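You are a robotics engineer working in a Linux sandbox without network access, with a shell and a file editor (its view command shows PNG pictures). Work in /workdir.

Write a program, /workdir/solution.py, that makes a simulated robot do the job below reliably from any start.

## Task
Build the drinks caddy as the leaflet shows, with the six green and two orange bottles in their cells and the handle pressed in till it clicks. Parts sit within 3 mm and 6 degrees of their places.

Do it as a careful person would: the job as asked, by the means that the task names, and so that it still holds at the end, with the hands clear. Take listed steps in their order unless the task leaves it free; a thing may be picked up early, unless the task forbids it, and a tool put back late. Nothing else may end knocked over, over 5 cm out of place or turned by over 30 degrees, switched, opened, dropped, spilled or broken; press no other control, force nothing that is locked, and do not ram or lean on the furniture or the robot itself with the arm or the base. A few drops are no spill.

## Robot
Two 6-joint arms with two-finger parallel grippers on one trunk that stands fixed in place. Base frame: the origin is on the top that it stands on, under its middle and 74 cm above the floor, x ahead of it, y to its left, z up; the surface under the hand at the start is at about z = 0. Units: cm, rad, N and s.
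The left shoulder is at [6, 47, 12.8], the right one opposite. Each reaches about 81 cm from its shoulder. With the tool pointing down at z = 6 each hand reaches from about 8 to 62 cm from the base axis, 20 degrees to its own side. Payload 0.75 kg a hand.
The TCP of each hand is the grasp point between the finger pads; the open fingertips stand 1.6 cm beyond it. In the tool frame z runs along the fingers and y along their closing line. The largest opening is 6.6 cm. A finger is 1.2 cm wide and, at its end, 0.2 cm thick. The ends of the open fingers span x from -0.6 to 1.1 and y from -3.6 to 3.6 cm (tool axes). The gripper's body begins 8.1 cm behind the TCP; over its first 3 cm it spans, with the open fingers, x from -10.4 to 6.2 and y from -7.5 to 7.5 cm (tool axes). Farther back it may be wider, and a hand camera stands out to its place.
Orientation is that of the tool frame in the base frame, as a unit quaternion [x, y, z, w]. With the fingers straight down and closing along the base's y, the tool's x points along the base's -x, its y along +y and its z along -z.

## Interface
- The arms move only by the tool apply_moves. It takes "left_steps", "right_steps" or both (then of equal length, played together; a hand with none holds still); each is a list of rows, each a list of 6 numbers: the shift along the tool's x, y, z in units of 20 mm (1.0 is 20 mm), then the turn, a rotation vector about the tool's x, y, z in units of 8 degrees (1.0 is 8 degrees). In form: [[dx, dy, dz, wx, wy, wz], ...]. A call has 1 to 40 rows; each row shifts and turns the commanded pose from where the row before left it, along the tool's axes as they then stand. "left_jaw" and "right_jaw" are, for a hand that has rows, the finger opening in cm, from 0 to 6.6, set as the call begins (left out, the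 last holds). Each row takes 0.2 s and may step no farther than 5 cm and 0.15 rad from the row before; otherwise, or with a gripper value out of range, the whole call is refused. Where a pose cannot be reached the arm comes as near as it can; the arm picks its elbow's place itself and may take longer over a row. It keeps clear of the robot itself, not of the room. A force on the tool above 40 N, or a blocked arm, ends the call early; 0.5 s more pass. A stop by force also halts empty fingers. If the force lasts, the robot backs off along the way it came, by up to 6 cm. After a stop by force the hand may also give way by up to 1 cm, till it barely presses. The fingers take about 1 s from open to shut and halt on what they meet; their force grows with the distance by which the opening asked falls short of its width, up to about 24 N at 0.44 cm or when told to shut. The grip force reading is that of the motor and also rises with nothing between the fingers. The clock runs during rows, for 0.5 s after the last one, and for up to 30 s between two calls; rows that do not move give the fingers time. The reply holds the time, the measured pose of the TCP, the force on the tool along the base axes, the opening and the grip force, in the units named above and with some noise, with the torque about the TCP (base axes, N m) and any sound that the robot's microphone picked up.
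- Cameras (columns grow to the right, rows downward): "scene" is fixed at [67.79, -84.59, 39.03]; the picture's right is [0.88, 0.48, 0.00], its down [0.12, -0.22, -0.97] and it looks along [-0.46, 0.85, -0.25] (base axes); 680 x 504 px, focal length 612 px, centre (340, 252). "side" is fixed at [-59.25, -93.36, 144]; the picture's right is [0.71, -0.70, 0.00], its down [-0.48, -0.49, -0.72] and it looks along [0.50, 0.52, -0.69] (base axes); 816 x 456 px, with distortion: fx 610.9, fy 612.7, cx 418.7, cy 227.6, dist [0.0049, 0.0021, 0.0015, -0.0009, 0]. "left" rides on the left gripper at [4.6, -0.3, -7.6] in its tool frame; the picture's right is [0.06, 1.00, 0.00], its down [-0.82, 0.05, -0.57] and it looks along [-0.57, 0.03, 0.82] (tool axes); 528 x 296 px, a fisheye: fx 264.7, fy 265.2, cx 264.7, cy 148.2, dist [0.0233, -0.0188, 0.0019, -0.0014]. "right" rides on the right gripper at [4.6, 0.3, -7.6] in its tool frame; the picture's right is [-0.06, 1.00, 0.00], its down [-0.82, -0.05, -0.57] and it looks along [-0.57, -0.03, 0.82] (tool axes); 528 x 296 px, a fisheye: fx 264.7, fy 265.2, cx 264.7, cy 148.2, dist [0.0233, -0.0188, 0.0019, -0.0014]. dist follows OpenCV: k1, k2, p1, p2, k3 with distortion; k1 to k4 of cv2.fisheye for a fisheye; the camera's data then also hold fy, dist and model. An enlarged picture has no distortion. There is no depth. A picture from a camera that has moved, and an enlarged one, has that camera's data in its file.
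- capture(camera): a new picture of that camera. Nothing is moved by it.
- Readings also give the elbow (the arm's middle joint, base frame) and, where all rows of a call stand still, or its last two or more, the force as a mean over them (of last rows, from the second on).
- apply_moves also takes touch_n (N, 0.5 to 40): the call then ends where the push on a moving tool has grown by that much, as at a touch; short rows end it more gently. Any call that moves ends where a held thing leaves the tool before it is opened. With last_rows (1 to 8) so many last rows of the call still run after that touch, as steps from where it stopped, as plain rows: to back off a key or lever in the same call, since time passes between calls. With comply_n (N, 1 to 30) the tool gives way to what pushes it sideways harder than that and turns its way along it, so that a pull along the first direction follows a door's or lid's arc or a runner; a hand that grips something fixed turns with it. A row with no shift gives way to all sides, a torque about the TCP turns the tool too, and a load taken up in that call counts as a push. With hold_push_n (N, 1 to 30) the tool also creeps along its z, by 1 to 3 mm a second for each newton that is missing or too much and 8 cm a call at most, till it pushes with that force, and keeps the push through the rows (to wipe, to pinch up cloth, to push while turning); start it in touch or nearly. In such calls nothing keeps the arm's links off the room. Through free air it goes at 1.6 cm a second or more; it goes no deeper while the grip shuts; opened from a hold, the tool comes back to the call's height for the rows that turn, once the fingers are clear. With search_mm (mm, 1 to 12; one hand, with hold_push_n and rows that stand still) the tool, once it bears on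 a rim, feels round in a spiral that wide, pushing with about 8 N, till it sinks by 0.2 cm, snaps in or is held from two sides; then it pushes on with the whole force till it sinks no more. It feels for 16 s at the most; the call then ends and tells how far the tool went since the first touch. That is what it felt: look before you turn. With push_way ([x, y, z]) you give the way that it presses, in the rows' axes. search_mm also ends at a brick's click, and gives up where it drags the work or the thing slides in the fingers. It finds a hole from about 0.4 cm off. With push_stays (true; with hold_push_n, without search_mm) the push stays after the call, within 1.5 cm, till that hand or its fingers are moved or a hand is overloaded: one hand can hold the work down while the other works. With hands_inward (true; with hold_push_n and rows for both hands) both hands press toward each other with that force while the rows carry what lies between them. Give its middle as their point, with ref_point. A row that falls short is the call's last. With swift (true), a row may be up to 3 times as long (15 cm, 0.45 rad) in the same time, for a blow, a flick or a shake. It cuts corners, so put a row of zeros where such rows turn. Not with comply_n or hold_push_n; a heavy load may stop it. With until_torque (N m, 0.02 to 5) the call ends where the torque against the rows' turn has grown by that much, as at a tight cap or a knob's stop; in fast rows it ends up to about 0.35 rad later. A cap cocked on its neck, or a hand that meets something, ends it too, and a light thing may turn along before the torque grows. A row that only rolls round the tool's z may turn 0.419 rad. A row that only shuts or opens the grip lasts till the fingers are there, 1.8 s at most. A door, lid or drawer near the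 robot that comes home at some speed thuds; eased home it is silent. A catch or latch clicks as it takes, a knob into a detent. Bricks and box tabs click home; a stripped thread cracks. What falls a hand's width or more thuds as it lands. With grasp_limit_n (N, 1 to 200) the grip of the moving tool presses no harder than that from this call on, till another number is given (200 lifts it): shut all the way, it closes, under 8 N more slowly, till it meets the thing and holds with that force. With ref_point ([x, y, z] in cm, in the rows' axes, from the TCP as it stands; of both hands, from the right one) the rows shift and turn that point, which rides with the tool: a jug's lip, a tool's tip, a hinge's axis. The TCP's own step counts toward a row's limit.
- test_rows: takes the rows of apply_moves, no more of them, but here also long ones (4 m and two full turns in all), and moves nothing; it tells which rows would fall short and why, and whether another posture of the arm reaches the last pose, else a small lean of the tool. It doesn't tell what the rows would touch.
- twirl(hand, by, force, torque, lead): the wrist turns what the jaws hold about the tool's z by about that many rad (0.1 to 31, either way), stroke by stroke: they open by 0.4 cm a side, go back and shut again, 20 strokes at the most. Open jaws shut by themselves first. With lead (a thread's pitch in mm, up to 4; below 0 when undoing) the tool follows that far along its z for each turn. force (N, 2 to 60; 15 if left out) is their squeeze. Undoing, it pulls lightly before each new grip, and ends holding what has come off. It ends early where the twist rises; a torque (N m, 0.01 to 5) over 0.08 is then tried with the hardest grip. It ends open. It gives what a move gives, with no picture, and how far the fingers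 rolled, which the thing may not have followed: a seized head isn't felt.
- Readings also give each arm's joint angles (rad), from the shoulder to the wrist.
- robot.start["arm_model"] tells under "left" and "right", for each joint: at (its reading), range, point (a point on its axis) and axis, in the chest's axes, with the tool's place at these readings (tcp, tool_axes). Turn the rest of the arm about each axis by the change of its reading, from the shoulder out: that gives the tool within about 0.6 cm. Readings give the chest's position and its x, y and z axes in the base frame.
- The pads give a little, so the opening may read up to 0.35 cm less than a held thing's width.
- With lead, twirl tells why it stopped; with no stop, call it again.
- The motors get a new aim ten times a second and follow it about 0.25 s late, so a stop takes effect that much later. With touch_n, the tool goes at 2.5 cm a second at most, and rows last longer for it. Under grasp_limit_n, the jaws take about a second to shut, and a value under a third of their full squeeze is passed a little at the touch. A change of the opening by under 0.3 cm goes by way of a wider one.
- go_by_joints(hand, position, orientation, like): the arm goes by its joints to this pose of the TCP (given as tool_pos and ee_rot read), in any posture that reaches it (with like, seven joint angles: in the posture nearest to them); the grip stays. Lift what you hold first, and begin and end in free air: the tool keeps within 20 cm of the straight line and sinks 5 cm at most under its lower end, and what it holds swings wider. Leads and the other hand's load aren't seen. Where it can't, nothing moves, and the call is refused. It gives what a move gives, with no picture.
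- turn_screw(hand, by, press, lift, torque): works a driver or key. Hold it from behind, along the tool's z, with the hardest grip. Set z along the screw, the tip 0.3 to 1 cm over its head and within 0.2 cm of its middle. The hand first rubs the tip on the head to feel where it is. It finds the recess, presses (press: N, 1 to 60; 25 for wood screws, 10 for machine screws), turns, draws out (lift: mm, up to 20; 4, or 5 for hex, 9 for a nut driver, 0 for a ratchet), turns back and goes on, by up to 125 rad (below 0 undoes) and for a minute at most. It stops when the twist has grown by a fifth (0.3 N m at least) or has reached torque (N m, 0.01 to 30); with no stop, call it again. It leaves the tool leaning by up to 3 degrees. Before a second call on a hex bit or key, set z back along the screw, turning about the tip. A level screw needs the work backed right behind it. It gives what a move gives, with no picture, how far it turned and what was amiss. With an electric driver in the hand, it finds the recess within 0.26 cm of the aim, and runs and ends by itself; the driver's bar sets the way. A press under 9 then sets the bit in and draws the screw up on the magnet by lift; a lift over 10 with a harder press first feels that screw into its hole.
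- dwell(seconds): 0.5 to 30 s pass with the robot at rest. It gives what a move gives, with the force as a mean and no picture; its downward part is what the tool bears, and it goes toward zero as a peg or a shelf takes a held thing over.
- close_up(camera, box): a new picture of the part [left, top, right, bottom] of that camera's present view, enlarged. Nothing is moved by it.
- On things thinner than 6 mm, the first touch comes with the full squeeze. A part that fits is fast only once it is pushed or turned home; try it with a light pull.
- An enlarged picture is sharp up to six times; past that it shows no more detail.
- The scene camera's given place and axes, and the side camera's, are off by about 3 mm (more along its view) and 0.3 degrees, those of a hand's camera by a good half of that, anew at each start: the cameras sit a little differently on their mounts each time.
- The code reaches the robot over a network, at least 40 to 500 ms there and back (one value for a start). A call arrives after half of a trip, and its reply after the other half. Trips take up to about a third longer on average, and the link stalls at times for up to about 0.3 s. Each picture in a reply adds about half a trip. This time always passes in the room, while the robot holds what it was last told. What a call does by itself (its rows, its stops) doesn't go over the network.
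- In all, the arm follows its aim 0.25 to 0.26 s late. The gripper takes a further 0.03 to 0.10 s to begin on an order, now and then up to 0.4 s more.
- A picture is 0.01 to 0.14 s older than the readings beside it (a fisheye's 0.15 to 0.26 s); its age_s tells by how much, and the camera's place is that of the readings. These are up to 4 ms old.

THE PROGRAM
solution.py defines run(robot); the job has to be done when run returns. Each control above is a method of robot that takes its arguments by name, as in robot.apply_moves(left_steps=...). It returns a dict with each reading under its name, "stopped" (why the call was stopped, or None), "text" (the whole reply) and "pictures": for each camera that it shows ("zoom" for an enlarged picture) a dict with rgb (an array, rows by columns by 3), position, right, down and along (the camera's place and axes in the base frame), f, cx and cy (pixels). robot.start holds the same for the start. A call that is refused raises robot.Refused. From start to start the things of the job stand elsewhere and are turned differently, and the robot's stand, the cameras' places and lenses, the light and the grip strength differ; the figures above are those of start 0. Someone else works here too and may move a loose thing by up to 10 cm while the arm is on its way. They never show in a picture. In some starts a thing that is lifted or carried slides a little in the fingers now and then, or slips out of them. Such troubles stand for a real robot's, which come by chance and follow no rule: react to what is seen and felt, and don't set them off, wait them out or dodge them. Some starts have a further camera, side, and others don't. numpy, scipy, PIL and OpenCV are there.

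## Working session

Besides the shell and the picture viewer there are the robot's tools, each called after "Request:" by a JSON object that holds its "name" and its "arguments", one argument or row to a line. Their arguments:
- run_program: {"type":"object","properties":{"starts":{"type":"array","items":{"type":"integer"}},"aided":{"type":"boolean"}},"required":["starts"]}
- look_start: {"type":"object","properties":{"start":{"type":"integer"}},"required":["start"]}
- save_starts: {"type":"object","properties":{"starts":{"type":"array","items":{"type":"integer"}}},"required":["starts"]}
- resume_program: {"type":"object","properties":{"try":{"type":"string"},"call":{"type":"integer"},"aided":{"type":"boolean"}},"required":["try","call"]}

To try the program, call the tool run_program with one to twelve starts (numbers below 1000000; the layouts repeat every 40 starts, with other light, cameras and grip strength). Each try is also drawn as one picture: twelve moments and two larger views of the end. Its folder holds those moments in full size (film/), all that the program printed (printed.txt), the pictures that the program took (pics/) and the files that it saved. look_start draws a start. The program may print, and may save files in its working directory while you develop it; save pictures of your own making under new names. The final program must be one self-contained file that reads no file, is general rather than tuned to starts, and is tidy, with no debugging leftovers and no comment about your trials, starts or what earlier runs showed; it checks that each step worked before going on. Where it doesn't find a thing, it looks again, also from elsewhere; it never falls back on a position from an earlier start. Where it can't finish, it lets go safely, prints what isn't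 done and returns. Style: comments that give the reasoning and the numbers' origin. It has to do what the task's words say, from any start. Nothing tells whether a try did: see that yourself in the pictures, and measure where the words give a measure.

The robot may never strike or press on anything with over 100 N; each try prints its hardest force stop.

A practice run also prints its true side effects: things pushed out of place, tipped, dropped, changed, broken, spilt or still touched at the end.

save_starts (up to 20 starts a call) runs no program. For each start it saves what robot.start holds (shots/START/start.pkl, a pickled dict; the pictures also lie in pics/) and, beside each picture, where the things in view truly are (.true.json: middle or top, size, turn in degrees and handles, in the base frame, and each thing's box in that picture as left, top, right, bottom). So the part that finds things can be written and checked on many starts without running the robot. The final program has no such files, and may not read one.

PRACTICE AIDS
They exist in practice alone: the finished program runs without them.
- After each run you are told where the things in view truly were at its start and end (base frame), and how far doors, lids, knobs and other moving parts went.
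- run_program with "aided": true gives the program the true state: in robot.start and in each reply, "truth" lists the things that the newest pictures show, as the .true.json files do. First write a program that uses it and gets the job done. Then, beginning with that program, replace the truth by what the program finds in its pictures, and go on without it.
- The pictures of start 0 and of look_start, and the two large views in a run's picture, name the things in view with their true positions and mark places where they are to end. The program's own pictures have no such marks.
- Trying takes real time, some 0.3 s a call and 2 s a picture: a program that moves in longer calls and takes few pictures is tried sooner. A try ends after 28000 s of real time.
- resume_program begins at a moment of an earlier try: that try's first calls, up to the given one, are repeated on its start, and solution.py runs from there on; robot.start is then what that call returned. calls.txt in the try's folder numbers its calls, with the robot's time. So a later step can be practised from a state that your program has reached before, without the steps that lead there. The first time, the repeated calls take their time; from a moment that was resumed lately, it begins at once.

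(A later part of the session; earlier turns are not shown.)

```bash
cd /workdir && cat src/g_world.py
```

```text
# --------------------------------------------------------------------------
# The world as the robot knows it: things, cameras and what is in the way
# --------------------------------------------------------------------------

# The robot's own fixed parts as balls: the two arm bases, and the mast that leans back between them.
FIXED_BALLS = np.array([(6, y, z, r) for y in (-47, 47) for z, r in ((1, 9.0), (11, 4.5))]
                       + [(0, 0, 2, 6.0), (-0.5, 0, 8, 4.0)]
                       + [(-0.27 * (z - 6), 0, z, 3.0) for z in range(13, 80, 5)])


class Seat:
    """A place for a part: a pose in a holder, or on the table, and how deep the part goes in there."""

    def __init__(self, holder, local, depth):
        self.holder, self.local, self.depth = holder, local, depth

    @property
    def pose(self):
        return self.holder.pose @ self.local if self.holder else self.local


class Thing(Node):
    def __init__(self, estimator, name, shape, handlings):
        super().__init__(estimator, pose(), evenly(0, 0))
        self.name, self.shape, self.handlings = name, shape, handlings
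        self.placed, self.lying = False, False
        self.seat = self.home = None                    # where it sits, and where it sat at first
        self.near_seats = []                            # where it may have dropped in, once it has slipped
        self.shunned = collections.defaultdict(float)   # for each way of taking it, what its grips cost extra

    @property
    def known(self):
        return self.placed and (not self.parent or self.parent.known)

    @property
    def handling(self):
        return self.handlings[int(self.lying)]

    def resting(self, shift, angle):
        """Its uncertainty after a nudge."""
        return standing(shift, angle) if self.pose[2, 2] > 0.99 else evenly(shift, angle)

    def put(self, local, sigma, parent=None):
        self.reset(local, sigma, parent)
        self.placed, self.seat = True, None

    def put_in(self, seat, turning=pose(), doubt=0.0):
        play = np.array((0.15, 0.08, 0.03, 0.02, 0.004, 0.008))                     # that of a plate in a slot
        self.put(seat.local @ turning, play + doubt, seat.holder)
        self.seat = seat

    def lose(self, near_seats):
        """Its last pose is kept only as a hint for the search."""
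        self.put(self.pose, evenly(0, 0))
        self.placed, self.near_seats = False, near_seats

    def points(self):
        return apply(self.pose, self.shape.balls[:, :3])

    def overlaps(self, points):
        """Whether a good share of the points lie within its bounds."""
        return (np.abs(apply(inverse(self.pose), points) - self.shape.middle) < self.shape.half).all(1).mean() > 0.25


def camera_pose(picture):
    axes = Rotation.from_matrix(np.c_[picture["right"], picture["down"], picture["along"]])
    return pose(picture["position"], axes.as_matrix())


class Camera(Node):
    def __init__(self, estimator, name, picture, arm):
        self.name, self.arm, self.lens = name, arm, Lens(picture)
        self.table_tints = []
        # The uncertainties are those stated for the cameras' mounts.
        if arm:
            super().__init__(estimator, inverse(arm.tool.pose) @ camera_pose(picture), evenly(0.15, 0.004), arm.tool)
        else:
            super().__init__(estimator, camera_pose(picture), (0.35, 0.35, 0.8, 0.006, 0.006, 0.006))

    def learn_tint(self, picture):
        """Notes the table's tint: that of the lightest spots where the table lies between the arms."""
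        spots = np.array(list(itertools.product(range(10, 50, 2), range(-46, 48, 2), [0])))
        pixels = self.lens.project(apply(inverse(camera_pose(picture)), spots))
        pixels = pixels[self.lens.shows(pixels)]
        if len(pixels):
            rgb = sample(cv2.blur(np.float32(picture["rgb"]), (3, 3)), pixels[None])[0]
            self.table_tints.append(tints(rgb[rgb.sum(1) >= 0.8 * np.percentile(rgb.sum(1), 90)]))


class View(Picture):
    """A picture, with how the arms stood when it was taken."""

    def __init__(self, picture, camera, postures):
        super().__init__(picture, np.median(np.vstack(camera.table_tints), axis=0))
        self.camera, self.postures = camera, postures


class World:
    def __init__(self, robot):
        self.robot, self.estimator = robot, Estimator()
        self.arms = [Arm(robot, side, self.estimator) for side in ("left", "right")]
        self.arms[0].other, self.arms[1].other = self.arms[::-1]
        sides = {arm.side: arm for arm in self.arms}
        self.cameras = {name: Camera(self.estimator, name, picture, sides.get(name))
                        for name, picture in robot.start["pictures"].items()}
        self.fixed_cameras = [camera for camera in self.cameras.values() if not camera.arm]
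        self.things = []
        self.caddy = self.add("caddy", caddy_shape())
        self.rack = self.add("divider holder", rack_shape())
        self.stand = self.add("handle holder", stand_shape())
        self.handle = self.add("handle", handle_shape(), HANDLE_HANDLINGS)
        self.long = self.add("long divider", divider_shape(LONG_HALF, (-PITCH, 0, PITCH), True), LONG_HANDLINGS)
        self.shorts = [self.add("short divider", divider_shape(SHORT_HALF, (0,), False), SHORT_HANDLINGS)
                       for _ in range(3)]
        self.greens = [self.add("green bottle", BottleShape("green"), BOTTLE_HANDLINGS) for _ in range(6)]
        self.oranges = [self.add("orange bottle", BottleShape("orange"), BOTTLE_HANDLINGS) for _ in range(2)]
        self.bottles = self.greens + self.oranges
        self.leaflet = self.add("leaflet", leaflet_shape())
        homes = [Seat(self.stand, pose(BOARD * Z), 3.2)] + [Seat(self.rack, pose((0, y, BOARD)), 1.8) for y in RACK_PLACES]
        for part, home in zip([self.handle, self.long] + self.shorts, homes):
            part.put_in(home)
            part.home = home

    def add(self, name, shape, handlings=()):
        self.things.append(Thing(self.estimator, name, shape, handlings))
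        return self.things[-1]

    def known(self, but=()):
        return [thing for thing in self.things if thing.known and thing not in but]

    def missing(self):
        return [thing for thing in self.things if not thing.known and thing is not self.leaflet]

    def free_standing(self):
        return [thing for thing in self.known([self.leaflet]) if not thing.parent]

    def contents(self, holder):
        return [thing for thing in self.things if holder and thing.parent is holder and thing.placed]

    def robot_balls(self):
        """All of the robot that can hide something, with the gaps from each shoulder up filled in."""
        balls = [FIXED_BALLS]
        for arm in self.arms:
            own, shoulder = arm.balls()[0], arm.kinematics.shoulder
            balls += [own, np.c_[np.linspace(shoulder, own[-1, :3], 12), [5.2, 4.6, 4.0] + [3.2] * 9]]
        return np.vstack(balls)

    def gaps(self, balls, more_balls, but=(), floor=True):
        """Each ball's distance from the table, the walls, the things and some other balls."""
        centres, radii = balls[..., :3].reshape(-1, 3), balls[..., 3].ravel()
        things = self.known(but)
        # Walls stand close behind the table's far and left edges, so the room is
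        # taken to end with the leaflet, the outermost thing, or just past the left arm's base.
        corner = np.maximum((72, 61), self.leaflet.points().max(0)[:2] + 1)
        others = np.vstack([FIXED_BALLS, more_balls])
        gaps = np.minimum(np.minimum(centres[:, 2] if floor else np.inf, (corner - centres[:, :2]).min(1)),
                          (cdist(centres, others[:, :3]) - others[:, 3]).min(1))
        for thing in things:
            local = apply(inverse(thing.pose), centres)
            near = (np.abs(local - thing.shape.middle) - thing.shape.half).max(1) < radii + 5
            gaps[near] = np.minimum(gaps[near], thing.shape.distance(local[near]))
        return np.minimum(gaps - radii, 5).reshape(balls.shape[:-1])

    def bears(self, thing):
        """Whether a thing could have come to rest as it is: not in the air, sunk into something, or on its head."""
        gap = self.gaps(moved_balls(thing.pose, thing.shape.balls), NO_BALLS, [thing]).min()
        return -0.7 < gap < 1.0 and thing.pose[2, 2] > -0.7

    def hidden(self, eye, points, balls, but=()):
        """Which points the balls or the things hide from an eye."""
        centres, radii = balls[:, :3] - eye, balls[:, 3] + 0.1
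        outside = norm(centres, axis=1) > radii
        along = unit(points - eye) @ centres[outside].T
        hidden = ((along > np.sqrt(((centres ** 2).sum(1) - radii ** 2)[outside]))
                  & (along < norm(points - eye, axis=1)[:, None])).any(1)
        for thing in self.known(but):
            back = inverse(thing.pose)
            hidden[~hidden] = thing.shape.hides(apply(back, eye), apply(back, points[~hidden]))
        return hidden

    def shoot(self, camera, points=None):
        """A new view; if points are given, enlarged round them, and None if they are out of sight."""
        box = None
        if points is not None:
            local = apply(inverse(camera.pose), points)
            pixels = camera.lens.project(local)
            seen = camera.lens.shows(pixels) & ~self.hidden(camera.pose[:3, 3], points, self.robot_balls(), self.things)
            if not seen.any():
                return None
            box = camera.lens.box_round(pixels[seen], 3.5 * camera.lens.focus[0] / np.median(norm(local[seen], axis=1)))
        if box:
            picture = self.robot.close_up(camera=camera.name, box=box)["pictures"]["zoom"]
        else:
            picture = self.robot.capture(camera=camera.name)["pictures"][camera.name]
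        return View(picture, camera, [arm.tool.angles for arm in self.arms])

    @contextlib.contextmanager
    def as_in(self, view):
        """Reckons, for a while, with the arms where they were for an earlier view."""
        now = [arm.tool.angles for arm in self.arms]
        for arm, angles in zip(self.arms, view.postures):
            arm.tool.read(angles)
        try:
            yield
        finally:
            for arm, angles in zip(self.arms, now):
                arm.tool.read(angles)

    def hider(self, camera, thing):
        eye, frame, balls = camera.pose[:3, 3], thing.pose, self.robot_balls()
        return lambda points: self.hidden(eye, apply(frame, points), balls, [thing])

    def trace(self, view, thing):
        with self.as_in(view):
            return Trace(view.lens, thing.shape, inverse(view.camera.pose) @ thing.pose, self.hider(view.camera, thing))

    def sight(self, view, thing):
        """How many points of a thing's outline a view should show."""
        return len(self.trace(view, thing).pixels)

    def presence(self, view, thing):
        """How much of the thing's colour shows where it should be; 1 if too little of it is in sight to tell."""
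        points = thing.shape.balls[:, :3]
        with self.as_in(view):
            pixels = view.lens.project(apply(inverse(view.camera.pose) @ thing.pose, points))
            seen = view.lens.shows(pixels) & ~self.hider(view.camera, thing)(points)
        seen &= sample(view.colours["black"], pixels[None])[0] < 0.5        # that would be the robot
        return sample(view.colours[thing.shape.colour], pixels[None, seen]).mean() if seen.mean() > 0.4 else 1.0

    def match(self, view, thing):
        with self.as_in(view):
            placed, _, spread = self.estimator.relation(view.camera, thing)
            return match_outline(view, thing.shape, placed, spread + np.diag(evenly(0.02, 0.001) ** 2),
                                 self.hider(view.camera, thing))

    def accept(self, view, thing, match):
        with self.as_in(view):
            self.estimator.update(view.camera, thing, match)
```

```bash
cd /workdir && cat src/h_search.py
```

```text
# --------------------------------------------------------------------------
# Finding things: colours seen from many sides suggest places on the table,
# and a place is believed once the thing's outline fits there
# --------------------------------------------------------------------------

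TABLE_GRID = np.stack(np.meshgrid(np.arange(-4.0, 84), np.arange(-72.0, 80), 0.0, indexing="ij"), -1)[:, :, 0]
SPACE = TABLE_GRID[:, :, None] + np.arange(22)[:, None] * Z
# Support is the share of an outline that lies on edges: 0.45 to 0.9 for true ones, up to about 0.3 for false ones.
GOOD_SUPPORT, FAIR_SUPPORT = 0.4, 0.33
FEWEST_POINTS = 20


def unexplained(world, view, colour):
    """A view's map of a colour, less the known things that have it."""
    suits = view.colours[colour].copy()
    with world.as_in(view):
        for thing in world.known():
            if thing.shape.colour == colour:
                balls = moved_balls(inverse(view.camera.pose) @ thing.pose, thing.shape.balls)
                balls = balls[balls[:, 2] > balls[:, 3]]
                radii = view.lens.focus[0] * (balls[:, 3] + 0.4) / norm(balls[:, :3], axis=1)
                for pixel, radius in zip(view.lens.project(balls[:, :3]), radii):
                    cv2.circle(suits, pixel.round().astype(int).tolist(), round(radius), 0, cv2.FILLED)
    return suits


def colour_evidence(world, maps, points):
    """Near 1 where the maps of all views show a colour at the points, below 0 where some show the bare table."""
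    suits = bare = 0
    for view, colour_map in maps.items():
        with world.as_in(view):
            pixels = view.lens.project(apply(inverse(view.camera.pose), points))
        shown = view.lens.shows(pixels)
        suits = suits + shown * sample(colour_map, pixels)
        bare = bare + shown * sample(view.colours["table"], pixels)
    return (suits - 2 * bare) / (suits + 2 * bare + 1)


def likely_places(world, views, colour, points, weights, yaws):
    """Yields the poses on the table that give these points the most evidence of a colour, best first."""
    maps = {view: unexplained(world, view, colour) for view in views}
    layers = points[:, 2] // 3
    scores = np.zeros((len(yaws),) + TABLE_GRID.shape[:2])
    reach = int(norm(points[:, :2], axis=1).max()) + 1.5
    for layer in np.unique(layers):
        mine = layers == layer
        evidence = colour_evidence(world, maps, TABLE_GRID + points[mine, 2].mean() * Z)
        for score, yaw in zip(scores, yaws):
            x, y, _ = apply(flat_pose(0, 0, yaw), points[mine]).T
            kernel = np.histogram2d(x, y, np.arange(-reach, reach + 1), weights=weights[mine])[0]
            score += cv2.filter2D(evidence, -1, kernel / np.abs(weights).sum(), borderType=cv2.BORDER_CONSTANT)
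    while scores.max() > 0.1:
        best, row, column = np.unravel_index(scores.argmax(), scores.shape)
        x, y, _ = TABLE_GRID[row, column]
        note('  place', colour, x, y, yaws[best] / DEG, scores.max())  #DEV
        yield flat_pose(x, y, yaws[best])
        alike = np.abs(wrap(yaws - yaws[best])) < 25 * DEG
        scores[alike[:, None, None] & (norm(TABLE_GRID - (x, y, 0), axis=2) < 3.5)] = -1


def refine(world, views, things):
    """Fits things to views, the plainest sight first. Gives the outlines' mean support."""
    sights = [(world.sight(view, thing), view, thing) for view in views for thing in things]
    found, total = 0.0, 10.0            # a few points alone prove nothing
    for count, view, thing in sorted(sights, key=lambda sight: -sight[0]):
        match = world.match(view, thing) if count >= FEWEST_POINTS else None
        if match:
            found, total = found + match.support * match.count, total + match.count
            keep('match', view.camera.name, thing.name, match.support, match.count)  #DEV
            if match.support > GOOD_SUPPORT:
                world.accept(view, thing, match)
    return found / total


def best_fit(world, views, things, guesses, possible=lambda: True):
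    """Fits things from each of some guesses, keeps the best fit, and tells whether there was one.

    A guess is a function that sets up the filter, and the support that it needs.
    A later one is believed only where it fits clearly better.
    """
    before = after = world.estimator.snapshot()
    best = 0.0
    for guess, needed in guesses:
        world.estimator.restore(before)
        guess()
        support = refine(world, views, things)
        note('  fit', things[0].name, guess.func.__name__, support, things[0].pose[:3, 3], things[0].pose[:3, 2])  #DEV
        if support > max(needed, best + 0.06) and possible():
            best, after = support, world.estimator.snapshot()
    world.estimator.restore(after)
    return after is not before


def find(world, views, missing):
    """Finds things of one kind that stand on the table, with what they hold."""
    shape, contents = missing[0].shape, world.contents(missing[0])
    points = np.vstack([shape.balls[:, :3]] + [apply(part.local, part.shape.balls[:, :3])
                                               for part in contents if part.shape.colour == shape.colour])
    # Of the turns that look the same, a thing that was seen before keeps the nearest.
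    yaws = yaw_of(missing[0].pose) + np.arange(-shape.period / 2, shape.period / 2, 6 * DEG)
    places = likely_places(world, views, shape.colour, points, np.ones(len(points)), yaws)
    failures = 0

    def is_free(frame):
        others = world.known([world.leaflet, missing[0], *contents])
        return not any(thing.overlaps(apply(frame, points)) for thing in others)

    for place in filter(is_free, places):
        guess = functools.partial(missing[0].put, place, standing(1.2, 5 * DEG))      # as far as colours can tell
        if best_fit(world, views, missing[:1] + contents, [(guess, FAIR_SUPPORT)], lambda: is_free(missing[0].pose)):
            missing.pop(0)
        else:
            failures += 1
        if not missing or failures == 6:
            break


def find_leaflet(world, views):
    """The leaflet is only an obstacle, so its colour places it well enough: white, with table before and beside it."""
    sheet = [(19.3 * (z / 26.5 - 0.5), y, z) for y in range(-20, 21) for z in (1, 4)]
    around = [(-11.5, y, 0) for y in range(-20, 21)] + [(x, y, 0) for x in range(-10, 0) for y in (-25, -23, 23)]
    weights = np.r_[np.ones(len(sheet)), -np.ones(len(around))]
    places = likely_places(world, views, "white", np.array(sheet + around), weights, np.arange(-9, 10, 3) * DEG)
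    place = next(places, None)
    if place is not None:
        world.leaflet.put(place, standing(0, 0))


def find_missing(world, views):
    """Looks for every thing whose place isn't known; the caddy first, as it calibrates the cameras best."""
    for things in ([world.caddy], [world.stand], [world.rack], world.greens, world.oranges):
        if not all(thing.placed for thing in things):
            find(world, views, [thing for thing in things if not thing.placed])
    if not world.leaflet.known:
        find_leaflet(world, views)


def edge_evidence(world, views, colours, points):
    """For each point a matrix M, such that d M d tells how plainly the views show an unknown edge there along d."""
    total = 0
    for view in views:
        counts = cv2.dilate(np.max([view.colours[colour] for colour in colours], axis=0), np.ones((3, 3)))
        with world.as_in(view):
            frame = view.camera.pose
            for thing in world.known([world.leaflet]):
                for pixel in world.trace(view, thing).pixels:
                    cv2.circle(counts, pixel.round().astype(int).tolist(), 3, 0, cv2.FILLED)
        local = apply(inverse(frame), points)
        # Directions in the picture are complex numbers; squared, they are the same for both senses of an edge.
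        down, right = np.gradient(np.log(view.rgb[..., 2] + 0.2 * view.bright))
        squared = counts * (right - 1j * down) ** 2 / (right ** 2 + down ** 2 + 0.02 ** 2)
        blur = 0.5 * view.lens.focus[0] / np.median(norm(local, axis=1))        # half a step of the grid
        found = ndimage.map_coordinates(blur * ndimage.gaussian_filter(squared, blur),
                                        view.lens.project(local).T[::-1], order=0)
        # The picture's two axes, turned to stand square to each point's ray.
        rays, axes = unit(local), X + 1j * Y
        axes = (axes - (rays + Z) * (rays @ axes / (1.001 + rays[:, 2]))[:, None]) @ frame[:3, :3].T
        total = total - np.einsum("n,nk,nl->nkl", found, axes, axes).real
    return total / len(views)


def spread_out(points, count):
    """The indices of so many of the points, each as far as can be from those before it."""
    chosen = [0]
    while len(chosen) < min(count, len(points)):
        chosen.append(cdist(points, points[chosen]).min(1).argmax())
    return chosen


class Evidence:
    """Where in the space over the table the views show a part's colours and edges that nothing known explains."""

    def __init__(self, world, views, part):
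        shape, eyes = part.shape, itertools.product((-50, 50), repeat=3)
        outline = functools.reduce(Outline.__add__, (shape.outline(shape.middle + eye) for eye in eyes))
        self.outline = outline[spread_out(outline.points, 70)]
        self.inner = shape.balls[spread_out(shape.balls, 25), :3]
        colours = set(outline.colour)
        maps = {view: np.max([unexplained(world, view, colour) for colour in colours], axis=0) for view in views}
        self.colour = colour_evidence(world, maps, SPACE.reshape(len(SPACE), -1, 3)).reshape(SPACE.shape[:3])
        self.near = near = ndimage.maximum_filter(self.colour, 5) >= min(0.3, self.colour.max())
        self.colour[near] -= ramp(world.gaps(np.pad(SPACE[near], ((0, 0), (0, 1))), NO_BALLS, floor=False), 0.6, 0)
        # What falls comes to rest low down, and mostly near to where it was last known to be.
        self.colour -= 0.03 * SPACE[..., 2] + 0.004 * norm(SPACE - part.pose[:3, 3], axis=3)
        self.edges = np.zeros(SPACE.shape + (3,))
        self.edges[near] = edge_evidence(world, views, colours, SPACE[near])

    @staticmethod
    def cells(points):
        indices = np.clip(np.rint(points - SPACE[0, 0, 0]).astype(int), 0, np.array(SPACE.shape[:3]) - 1)
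        return tuple(np.moveaxis(indices, -1, 0))

    def draw(self, rng, count):
        """Random poses, each with an edge of the shape along one that shows; half lie about flat, as is likeliest."""
        strengths, directions = (values[..., -1] for values in np.linalg.eigh(self.edges[self.near]))
        odds = np.tanh(4 * strengths) ** 2 * np.exp(4 * self.colour[self.near]) + 1e-9
        spots = rng.choice(len(odds), count, p=odds / odds.sum())
        own = self.outline[rng.integers(len(self.outline), size=count)]
        attitudes = Rotation.from_quat(rng.normal(size=(count, 4))).as_matrix()
        attitudes[::2] = turn(90 * DEG * X)
        # Half a turn about the line between two directions takes one to the other.
        between = np.einsum("nkl,nl->nk", attitudes, own.along) + directions[spots] * rng.choice((-1, 1), (count, 1))
        return pose(SPACE[self.near][spots], turn(np.pi * unit(between)) @ attitudes) @ pose(-own.points)

    def rate(self, frames):
        """How well the shape suits the evidence at each of many poses."""
        points, along = apply(frames, self.outline.points), self.outline.along @ frames[:, :3, :3].swapaxes(1, 2)
        edges = np.tanh(4 * np.einsum("npk,npkl,npl->np", along, self.edges[self.cells(points)], along))
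        colour = self.colour[self.cells(apply(frames, self.inner))]
        return edges.mean(1) + 0.5 * colour.mean(1) - 0.2 * np.maximum(-points[..., 2].min(1), 0.3)


def breed(evidence, shape, frames, rng):
    """The best of many poses, improved by ever smaller random changes."""
    scores = np.concatenate([evidence.rate(batch) for batch in np.split(frames, 10)])
    levers = np.r_[1, 1, 1, np.sqrt(shape.half @ shape.half - shape.half ** 2) / 1.5]
    for count, generations, stride in ((3000, 15, 2.0), (1000, 40, 1.0), (300, 60, 0.5)):
        best = np.argsort(-scores)[:count]
        frames, scores = frames[best], scores[best]
        for _ in range(generations):
            twists = stride * rng.normal(size=(count, 6)) * rng.random((count, 6)) / levers
            bred = frames @ pose(shape.middle) @ twist_pose(twists) @ pose(-shape.middle)
            rated = evidence.rate(bred)
            frames[rated > scores], scores = bred[rated > scores], np.maximum(rated, scores)
    return frames


def likely_poses(world, views, part):
    """Yields poses of a part, in any attitude, that suit the evidence, best first."""
    evidence, shape, rng, count = Evidence(world, views, part), part.shape, np.random.default_rng(len(views)), 50000
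    # Mostly a part drops straight down and tips over its long side, but it may end up anywhere.
    below = flat_pose(*part.pose[:2, 3], yaw_of(part.pose), 2.0)
    tipped = (below @ twist_pose(rng.normal(size=(count, 6)) * (3, 3, 1.5, 0, 0.1, 0.3))
              @ pose(axes=turn_about(X, rng.uniform(-1.8, 1.8, count))))
    frames = np.vstack([breed(evidence, shape, draws, rng) for draws in (tipped, evidence.draw(rng, count))])
    scores = evidence.rate(frames)
    while np.isfinite(scores.max()):
        best = frames[scores.argmax()]
        yield best
        yield best @ pose(2 * shape.middle, turn(np.pi * X))            # at this scale, upside down looks much alike
        apart = shape.distance(apply(inverse(best) @ frames, evidence.outline.points)).max(1)
        scores -= np.where(apart < 1.2, np.inf, 0.04 * (apart < 8))


def find_fallen(world, views, anywhere):
    """Looks for missing parts where they would be after a mishap: askew in a seat, or else anywhere."""
    for part in world.missing():
        if part.handlings and not part.placed:
            guesses = [(functools.partial(part.put_in, seat, doubt=doubt), GOOD_SUPPORT)
                       for doubt in (gripped(0.3, 0.02), gripped(2.0, 0.15))
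                       for seat in part.near_seats if seat.holder and seat.holder.known]
            guesses += [(functools.partial(part.put, frame, evenly(0.5, 0.08)), FAIR_SUPPORT)
                        for frame in itertools.islice(likely_poses(world, views, part), 20 * anywhere)]
            best_fit(world, views, [part], guesses, functools.partial(world.bears, part))


def track(world, views, thing, loose, sigmas):
    """Refits a thing that may have shifted at the loose node; the wider the sigma, the more support it needs."""
    return best_fit(world, views, [thing], [(functools.partial(loose.loosen, sigma), FAIR_SUPPORT + 0.07 * sigma[0])
                                            for sigma in sigmas])


def confirm(world, views, things, nudge=0.05):
    """Follows small shifts of things on the table, and forgets the places of those that should show but don't."""
    for thing in things:
        sights = np.array([world.sight(view, thing) for view in views])
        plain = sights[sights >= FEWEST_POINTS].sum()
        found = plain > 2.5 * FEWEST_POINTS and track(world, views, thing, thing,
                                                      (thing.resting(nudge, nudge / 12), thing.resting(1.2, 0.08)))
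        # A far or half hidden outline often fits badly; its colour, 0.5 to 0.9 if it is there, then decides.
        if not found and (plain > 8 * FEWEST_POINTS or any(world.presence(view, thing) < 0.35 for view in views)):
            thing.placed = False
            note('GONE', thing.name, thing.pose[:3, 3], sights)  #DEV


def insist(world, views, things, nudge=0.05):
    """Confirms things that the work can't go on without."""
    confirm(world, views, things, nudge)
    for thing in things:
        if not thing.known:
            raise Trouble("the %s isn't where it was" % thing.name)
```

```bash
cd /workdir && cat src/i_plan.py
```

```text
# --------------------------------------------------------------------------
# Planning: ways through the clutter, grips, and posts to watch from
# --------------------------------------------------------------------------

LEVERS = np.array([45, 40, 35, 22, 22, 14])     # about how far a radian of each joint moves the hand, cm
NO_BALLS = np.zeros((0, 4))
HOVER = 2.8                                     # height over a seat's mouth at which a part is lined up
EASY = 8.0                                      # a move that costs less is made without seeking a detour
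OVERHEAD = FLOOR + BOTTLE_HEIGHT + 1.7          # a level that clears every bottle


def effort(first, second):
    return norm((second - first) * LEVERS, axis=-1)


def postures_near(arm, angles, count, spread, rng):
    """Postures above and around a given one; an upright load stays upright in them."""
    tool = arm.tool.parent.pose @ arm.kinematics.chain(angles + arm.tool.offsets)[0]
    inward = unit((arm.kinematics.shoulder - tool[:3, 3]) * (1, 1, 0))
    size, up, back, stray = rng.random((4, count, 1))
    # The first ones lie straight up, or up and toward the shoulder, where there is more reach.
    size[:16], stray[:16] = 1, 0
    up[:16, 0], back[:16, 0] = np.array(list(itertools.product((0.15, 0.35, 0.6, 0.85), (0, 0.45, 0.7, 1)))).T
    shift = spread * size * (up * Z + 0.7 * back ** 2 * inward + 0.5 * stray * rng.normal(size=(count, 3)))
    near = arm.solve(pose(tool[:3, 3] + shift, turn(size * stray * rng.normal(size=(count, 1)) * Z) @ tool[:3, :3]))
    if not arm.held or arm.held.lying:
        near[::3] = (angles + spread * size * (0.5 * stray * rng.normal(size=(count, 6)) - np.eye(6)[1]) / LEVERS)[::3]
    return np.vstack([angles, near[arm.reaches(near)]])


def route(world, arm, goal):
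    """Postures that lead to the goal by a short way with room to spare; None if there is no way."""
    ends, rng = np.array([arm.tool.angles, goal]), np.random.default_rng(0)
    others, load, opening = arm.other.balls()[0], arm.load(), max(arm.width, arm.opening)
    end_room = world.gaps(arm.balls(ends, opening, load), others, [arm.held]).min(1)
    if end_room[1] < -0.2:
        return None
    # Things may have been moved, so high ways are safer, above all while one is missing.
    level, caution = (28, 1.0) if world.missing() else (OVERHEAD, 0.1)

    def cost(first, second):
        length = effort(first, second)
        path = np.linspace(first, second, 2 + int(length / 1.5))
        balls = arm.balls(path, opening, load)
        gaps = world.gaps(balls, others, [arm.held]).min(1)
        # Only next to an end may the way be as tight as that end is.
        if (gaps < np.minimum(0.8, (end_room - 0.25 + 0.05 * effort(path[:, None], ends)).min(1))).any():
            return np.inf
        lowest = (balls[..., 2] - balls[..., 3])[:, :-len(LINK_RADII)].min(1)
        strain = 2 * np.maximum(3.5 - gaps, 0) ** 2 + caution * np.maximum(level - lowest, 0)
        if arm.held and not arm.held.lying:
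            tilt = np.arccos(np.clip((arm.kinematics.chain(path)[0] @ arm.hold.local @ arm.held.local)[:, 2, 2], -1, 1))
            if tilt.max() > max(arm.held.handling.tilt, tilt[0] + 0.1):
                return np.inf
            strain += 10 * tilt ** 2
        return length * (1 + strain.mean())

    for count, spread in ((50, 25), (160, 40)):
        outs, ins = (postures_near(arm, end, count, spread, rng) for end in ends)
        legs = np.add.outer([cost(ends[0], via) for via in outs], [cost(via, goal) for via in ins])
        legs[1:] += 4                   # each stop on the way costs a little
        legs[:, 1:] += 4
        bounds = legs + effort(outs[:, None], ins)
        best, vias = np.inf, None
        # Raised vias are likelier to see each other, so they are tried sooner.
        heights = np.add.outer(*(arm.kinematics.chain(side)[0][:, 2, 3] for side in (outs, ins)))
        for index in np.r_[0, np.argsort(bounds, None)[:count], np.argsort(bounds - 3 * heights, None)[:2 * count]]:
            a, b = np.unravel_index(index, bounds.shape)
            if bounds[a, b] < best:
                total = legs[a, b] + cost(outs[a], ins[b])
                if total < best:
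                    best, vias = total, [outs[a]] * bool(a) + [ins[b]] * bool(b) + [goal]
        if vias:
            note('  route', arm.side, len(vias), best, effort(*ends), end_room, min(world.gaps(arm.balls(np.linspace(a, b, 30), opening, load), others, [arm.held]).min() for a, b in zip([ends[0]] + vias, vias)))  #DEV
            return vias
    return None


class Handling:
    """How a kind of part is held."""

    def __init__(self, grips, width, opening, mass, sway_rows=36, tilt=np.pi, graze=0.0):
        self.grips, self.costs = map(np.array, zip(*grips))
        self.width, self.opening, self.mass = width, opening, mass
        self.sway_rows = sway_rows      # how long it feels for a seat's mouth
        self.tilt = tilt                # how far it may tip on its way
        self.graze = graze              # how much of their clearance the fingers give up


def grip_at(place, lean, cost, swing=(0, 0, 0), point=(0, 0, 0)):
    """A tool pose in a part, with a point of the tool at a place, and its cost.

    The fingers come from above and close along y. They lean by some degrees in their own plane, and are then swung.
    """
    return pose(place, turn(swing) @ turn((180 - lean) * DEG * Y)) @ inverse(pose(point)), cost + (lean / 30) ** 2


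def slot_handling(teeth, level, mass):
    """A divider that lies flat is too wide for the fingers, so their tips pinch a tooth of it, through its slots.

    They lean toward its top edge, so as to stand it up, and the lower corner of their tips reaches its far face.
    """
    return Handling([grip_at((x, side * PLATE_THICKNESS / 2, level), side * lean, 0.2 * abs(70 - lean), 90 * DEG * Z, corner)
                     for x in teeth for side, corner in zip((1, -1), TIP_CORNERS) for lean in range(35, 126, 5)],
                    width=PITCH - SLOT, opening=6.1, mass=mass, graze=0.55)


# Each part has two handlings: one for when it stands, and one for when it has fallen over.
# A plate pivots easily between the pads, and less so the deeper it is held. The short
# dividers are held beside their middle, where the long one will cross.
LONG_HANDLINGS = (
    Handling([grip_at((x, 0, z), lean, 0.3 * abs(x) + 0.5 * (z - 3.2))
              for x in (0, -3.2, 3.2, -9.6, 9.6) for z in (3.2, 5.5) for lean in range(-50, 51, 10)],
             width=PLATE_THICKNESS, opening=2.8, mass=0.06),
    slot_handling(PITCH * np.arange(-1.5, 2), 0.75 * PLATE_HEIGHT, mass=0.06))
SHORT_HANDLINGS = (
    Handling([grip_at((x, 0, z), lean, abs(x) - 3 + z - 4.8)
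              for x in (-3, 3, -3.8, 3.8) for z in (4.8, 5.6, 6.4) for lean in range(-60, 61, 10)],
             width=PLATE_THICKNESS, opening=2.2, mass=0.03),
    slot_handling(PITCH * np.arange(-0.5, 1), 0.25 * PLATE_HEIGHT, mass=0.03))
# A bottle hangs by its cap, which leaves room for the fingers among full cells. The more they lean, the lower
# they can hold it without meeting its shoulder. Tipped far, it would swing round between the pads.
# A fallen one is held by its body, near its centre of weight.
BOTTLE_HANDLINGS = (
    Handling([grip_at((0, 0, BOTTLE_HEIGHT - 0.6 - 0.4 * np.sin(lean * DEG) ** 2), lean, 0.5 * (lean < 0))
              for lean in range(-20, 81, 10)],
             width=2 * CAP_RADIUS, opening=5.6, mass=0.3, sway_rows=12, tilt=25 * DEG),
    Handling([grip_at((0, 0, z), lean, abs(z - 6.5))
              for z in (4.5, 6.5, 8.5) for lean in (*range(-120, -39, 10), *range(40, 121, 10))],
             width=2 * BOTTLE_RADIUS, opening=OPEN, mass=0.3))
# The handle is held near the middle of its bar, from above or, for more reach, from the side.
# When it lies, the fingers' tips go no farther than the bar's far face.
HANDLE_HANDLINGS = (
    Handling([grip_at((x, 0, BAR_LEVEL), lean, abs(side) + (x / 2.5) ** 2, side * 90 * DEG * X)
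              for x in (0, -2, 2, -4, 4, -6, 6) for side in (0, -1, 1) for lean in range(-70, 71, 10)],
             width=1.8, opening=5.0, mass=0.12),
    Handling([grip_at((x, 0.85, BAR_LEVEL), lean, (x / 2.5) ** 2, 90 * DEG * X, TIP_CORNERS[lean > 0])
              for x in (0, -3, 3, -6, 6) for lean in range(-60, 61, 10)],
             width=1.8, opening=4.0, mass=0.12, graze=0.55))


def grip_costs(world, arm, part, seat, but=()):
    """How awkward each grip is on a part in a seat, and lifted out of it.

    Gives the costs and, for each, the best of the turns that leave the part looking the same.
    """
    handling, frame, rise = part.handling, seat.pose, seat.depth + HOVER
    turns = flat_pose(0, 0, np.arange(0, 2 * np.pi - 0.01, part.shape.period))
    tools = ((frame @ turns)[:, None] @ handling.grips).reshape(-1, 4, 4)
    angles = np.array([arm.solve(station) for station in (tools, tools @ BACK_OFF, shifted(tools, rise * Z))])
    able = arm.reaches(angles, 0.04).all(0) & (np.ptp(angles, axis=0).max(1) < 1.0)
    costs = np.full(len(tools), np.inf)
    if able.any():
        angles = angles[:, able]
        balls = arm.balls(angles.reshape(-1, 6), handling.opening).reshape(3, able.sum(), -1, 4)
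        balls[..., :2 * len(FINGER_BALLS), 3] -= handling.graze
        gaps = world.gaps(balls, NO_BALLS, [part, *but]).min(0)
        own = part.shape.distance(apply(inverse(frame), balls[0, ..., :3])) - balls[0, ..., 3]
        body = gaps[:, 2 * len(FINGER_BALLS):].min(1)
        raised = [arm.reaches(arm.solve(shifted(tools[able], (level - frame[2, 3]) * Z))) for level in (13, OVERHEAD, 24)]
        strain = (np.maximum(3 - body, 0) ** 2 + 4 * np.maximum(1 - gaps.min(1), 0) + 0.7 * (3 - np.sum(raised, axis=0))
                  + 10 * np.maximum(0.35 - arm.kinematics.slack(angles).min(0), 0)
                  + 0.3 * np.abs(angles[0, :, 3]) + 0.15 * np.abs(angles[0, :, 5]))
        costs[able] = np.where((np.minimum(gaps, own).min(1) > 0.2) & (body > 0.5), strain, np.inf)
    costs = costs.reshape(len(turns), -1)
    return costs.min(0), turns[costs.argmin(0)]


def pointing(bearing, lean):
    """Tool axes with the camera facing along a bearing and the fingers leaning that way from straight down."""
    return turn_about(Z, bearing) @ turn_about(Y, np.pi - lean)


def lookouts(world, arm, groups, busy, but):
    """Postures from which a hand's camera sees each group of points, best first.

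    busy holds the other arm's balls at each station of its work, first where it is to be watched.
    """
    camera, target = world.cameras[arm.side], np.mean([points.mean(0) for points in groups], axis=0)
    toward = target - arm.kinematics.shoulder
    aside, slope, distance = np.array(list(itertools.product(
        np.arange(-75, 76, 15) * DEG, np.arange(20, 66, 15) * DEG, (32, 40, 50, 62)))).T
    # The view is widest 21 degrees off the fingers' axis, level with their tips.
    axes = pointing(np.arctan2(toward[1], toward[0]) + aside, (90 - 21) * DEG - slope)
    sight = axes @ turn(-21 * DEG * Y)[:, 2]
    angles = arm.solve(pose(target - distance[:, None] * sight - axes @ camera.local[:3, 3], axes))
    angles = np.vstack([arm.tool.angles, angles[arm.reaches(angles, 0.05)]])
    balls = arm.balls(angles, OPEN)
    tools = arm.tool.parent.pose @ arm.kinematics.chain(angles + arm.tool.offsets)[0]
    free = (world.gaps(balls, np.vstack(busy) + (0, 0, 0, 3)).min(1) > 3) & (tools[:, 2, 3] > OVERHEAD)
    scores = []
    for posture, eye, own in zip(angles[free], tools[free] @ camera.local, balls[free]):
        shares = [(camera.lens.shows(camera.lens.project(apply(inverse(eye), points)))
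                   & ~world.hidden(eye[:3, 3], points, np.vstack([own, busy[0], FIXED_BALLS]), but)).mean()
                  for points in groups]
        scores.append(np.prod(shares) ** (1 / len(groups)) - 0.008 * norm(eye[:3, 3] - target)
                      - 0.01 * np.sqrt(effort(posture, arm.tool.angles)))
    note('  lookouts', len(scores), max(scores, default=-9.0))  #DEV
    return angles[free][np.argsort(scores)[::-1]]


class Move:
    """The best way for one arm to bring a part to a seat, from the grips' costs at both ends."""

    def __init__(self, arm, part, seat, taking, leaving, aside=None):
        self.arm, self.part, self.seat, self.handling = arm, part, seat, part.handling
        self.way = arm, part.handling, bool(aside)
        costs = part.handling.costs + part.shunned[self.way] + taking[0] + leaving[0]
        self.aside = aside              # a move by which the other arm holds something out of the way meanwhile
        self.origin, self.resumed = part.seat or present_seat(part), False
        self.choice, self.cost = costs.argmin(), costs.min() + (aside.cost + 3 if aside else 0)
        self.grip = part.handling.grips[self.choice]
        self.taking_turn, self.leaving_turn = taking[1][self.choice], leaving[1][self.choice]

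    def shun(self, cost, within):
        """Makes this grip dearer from now on, and those whose direction is within an angle of it."""
        alike = self.handling.grips[:, :3, 2] @ self.grip[:3, 2] > np.cos(within) + 1e-6
        alike[self.choice] = True
        self.part.shunned[self.way] += cost * alike

    def grip_pose(self):
        return self.part.pose @ self.taking_turn @ self.grip

    def over_seat(self, height):
        """The part's pose at a height over its seat, or at each of many."""
        return shifted(self.seat.pose @ self.leaving_turn, np.multiply.outer(height, Z))

    def height(self):
        return self.part.pose[2, 3] - self.seat.pose[2, 3]

    def busy(self):
        """The balls of the arm and the part at stations along the move, first hovering over the seat."""
        over = self.over_seat(np.array([self.seat.depth + HOVER, 0, OVERHEAD])) @ self.grip
        stations = self.arm.solve(np.array([*over, self.grip_pose(), self.grip_pose() @ BACK_OFF]))
        stations = np.vstack([stations, np.linspace(stations[2], stations[4], 6)[1:-1], self.arm.tool.angles])
        return self.arm.balls(stations, self.handling.width, moved_balls(inverse(self.grip), self.part.shape.balls))


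def present_seat(part):
    """Just where a part now is. One that has fallen may touch its neighbours, so it has to rise past the caddy's rim."""
    return Seat(part.parent, part.local, part.seat.depth if part.seat else RIM * bool(part.near_seats))


def takings(world, part):
    """The costs of each arm's grips on a part. It counts as lying if it has tipped too far for the usual ones."""
    tilt = np.arccos(min(part.pose[2, 2], 1))
    for part.lying in (tilt > min(part.handlings[0].tilt, 70 * DEG), tilt > 20 * DEG):
        taking = {(arm, part): grip_costs(world, arm, part, present_seat(part)) for arm in world.arms}
        if any(np.isfinite(costs).any() for costs, _ in taking.values()):
            break
    return taking


def free_spots(world, shape, count, flat=False):
    """Yields seats on the table, roomy and in reach of both arms, in which a shape stands or lies flat."""
    spots = TABLE_GRID[14:56:2, 40:104:2].reshape(-1, 3)
    frames = flat_pose(0, 0, np.arange(0, 2 * np.pi if flat else shape.period, 30 * DEG))
    if flat:
        frames = frames @ pose(shape.half[1] * Z, turn(90 * DEG * X)) @ pose(-shape.middle)
    balls = np.array([moved_balls(frame, shape.balls) for frame in frames])
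    room = world.gaps(np.pad(spots, ((0, 0), (0, 1)))[:, None] + balls[:, None], NO_BALLS, floor=False).min(2)
    stretch = np.max([norm(spots - arm.kinematics.shoulder * (1, 1, 0), axis=1) for arm in world.arms], axis=0)
    merit = np.where(room > 2, 2 * room - stretch, -np.inf)
    for _ in range(count):
        if np.isfinite(merit.max()):
            turning, spot = np.unravel_index(merit.argmax(), merit.shape)
            merit[turning, norm(spots - spots[spot], axis=1) < 7] = -np.inf
            yield Seat(None, shifted(frames[turning], spots[spot]), 0.0)


def by_cost(move):
    return move.cost


def relays(world, taking, leaving):
    """Moves that set a bottle down on the way, to be gripped anew; each costs as much as both legs."""
    handle, (_, bottle) = world.handle, next(iter(taking))
    starts = [(arm, part, costs, None) for (arm, part), costs in taking.items()]
    for arm, part in taking if handle.parent is world.stand else ():
        # A bottle far behind the handle can be reached only while the other hand holds the handle up.
        holding = grip_costs(world, arm.other, handle, present_seat(handle))
        starts.append((arm, part, grip_costs(world, arm, part, present_seat(part), [handle]),
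                       Move(arm.other, handle, handle.seat, holding, holding)))
    for spot in free_spots(world, bottle.shape, 8):
        there = {arm: grip_costs(world, arm, bottle, spot) for arm in world.arms}
        move = min((Move(arm, part, spot, costs, there[arm], aside) for arm, part, costs, aside in starts), key=by_cost)
        move.cost += 2 + min((bottle.handling.costs + there[arm][0] + costs).min() for (arm, _), (costs, _) in leaving.items())
        yield move


def swaps(world, taking, leaving, seated):
    """Moves that pass a seated divider on, as it can't stand alone, and leave its slot to a loose one."""
    for part in seated:
        there = {arm: grip_costs(world, arm, part, present_seat(part)) for arm in world.arms}
        move = min((Move(arm, part, seat, there[arm], costs) for (arm, seat), costs in leaving.items()), key=by_cost)
        move.cost += 2 + min(Move(arm, loose, part.seat, costs, there[arm]).cost for (arm, loose), costs in taking.items())
        yield move


def rightings(world, taking, free, flat):
    """Moves that stand a lying part up, or that only lay it flat where there is more room to grip it."""
    for (arm, part), costs in taking.items():
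        if part.lying and np.isfinite(costs[0]).any():
            # The handle is too tall to be left standing on the table.
            seats = free if part is world.handle and not flat else free_spots(world, part.shape, 48, flat)
            moves = (Move(arm, part, seat, costs, grip_costs(world, arm, part, seat)) for seat in (part.home, *seats) if seat)
            yield from (move for move in moves if np.isfinite(move.cost))


def choose_move(world, loose, free, seated):
    """The next move toward having the loose parts in the free seats."""
    taking = {key: costs for part in loose for key, costs in takings(world, part).items()}
    moves = list(rightings(world, taking, free, flat=False)) or list(rightings(world, taking, free, flat=True))
    if moves:
        return min(moves, key=by_cost)
    if all(part.lying for part in loose):
        raise Trouble("no arm can stand the %s up" % loose[0].name)
    loose = [part for part in loose if not part.lying]
    taking = {(arm, part): taking[arm, part] for arm in world.arms for part in loose}
    leaving = {(arm, seat): grip_costs(world, arm, loose[0], seat) for arm in world.arms for seat in free}
    moves = [[min((Move(arm, part, seat, taking[arm, part], leaving[arm, seat]) for arm in world.arms), key=by_cost)
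              for seat in free] for part in loose]
    costs = np.array([[move.cost for move in row] for row in moves])
    note('costs', costs.min(1), costs.min(0))  #DEV
    easy = [moves[a][b] for a, b in zip(*linear_sum_assignment(np.minimum(costs, EASY))) if costs[a, b] < EASY]
    if easy:
        # The seat farthest from its arm comes first, before nearer parts stand in the way.
        return max(easy, key=lambda move: norm(move.seat.pose[:3, 3] - move.arm.kinematics.shoulder))
    detours = relays(world, taking, leaving) if loose[0] in world.bottles else swaps(world, taking, leaving, seated)
    move = min(itertools.chain(*moves, detours), key=by_cost)
    if np.isinf(move.cost):
        raise Trouble("no arm can bring the %s to its place" % loose[0].name)
    return move
```

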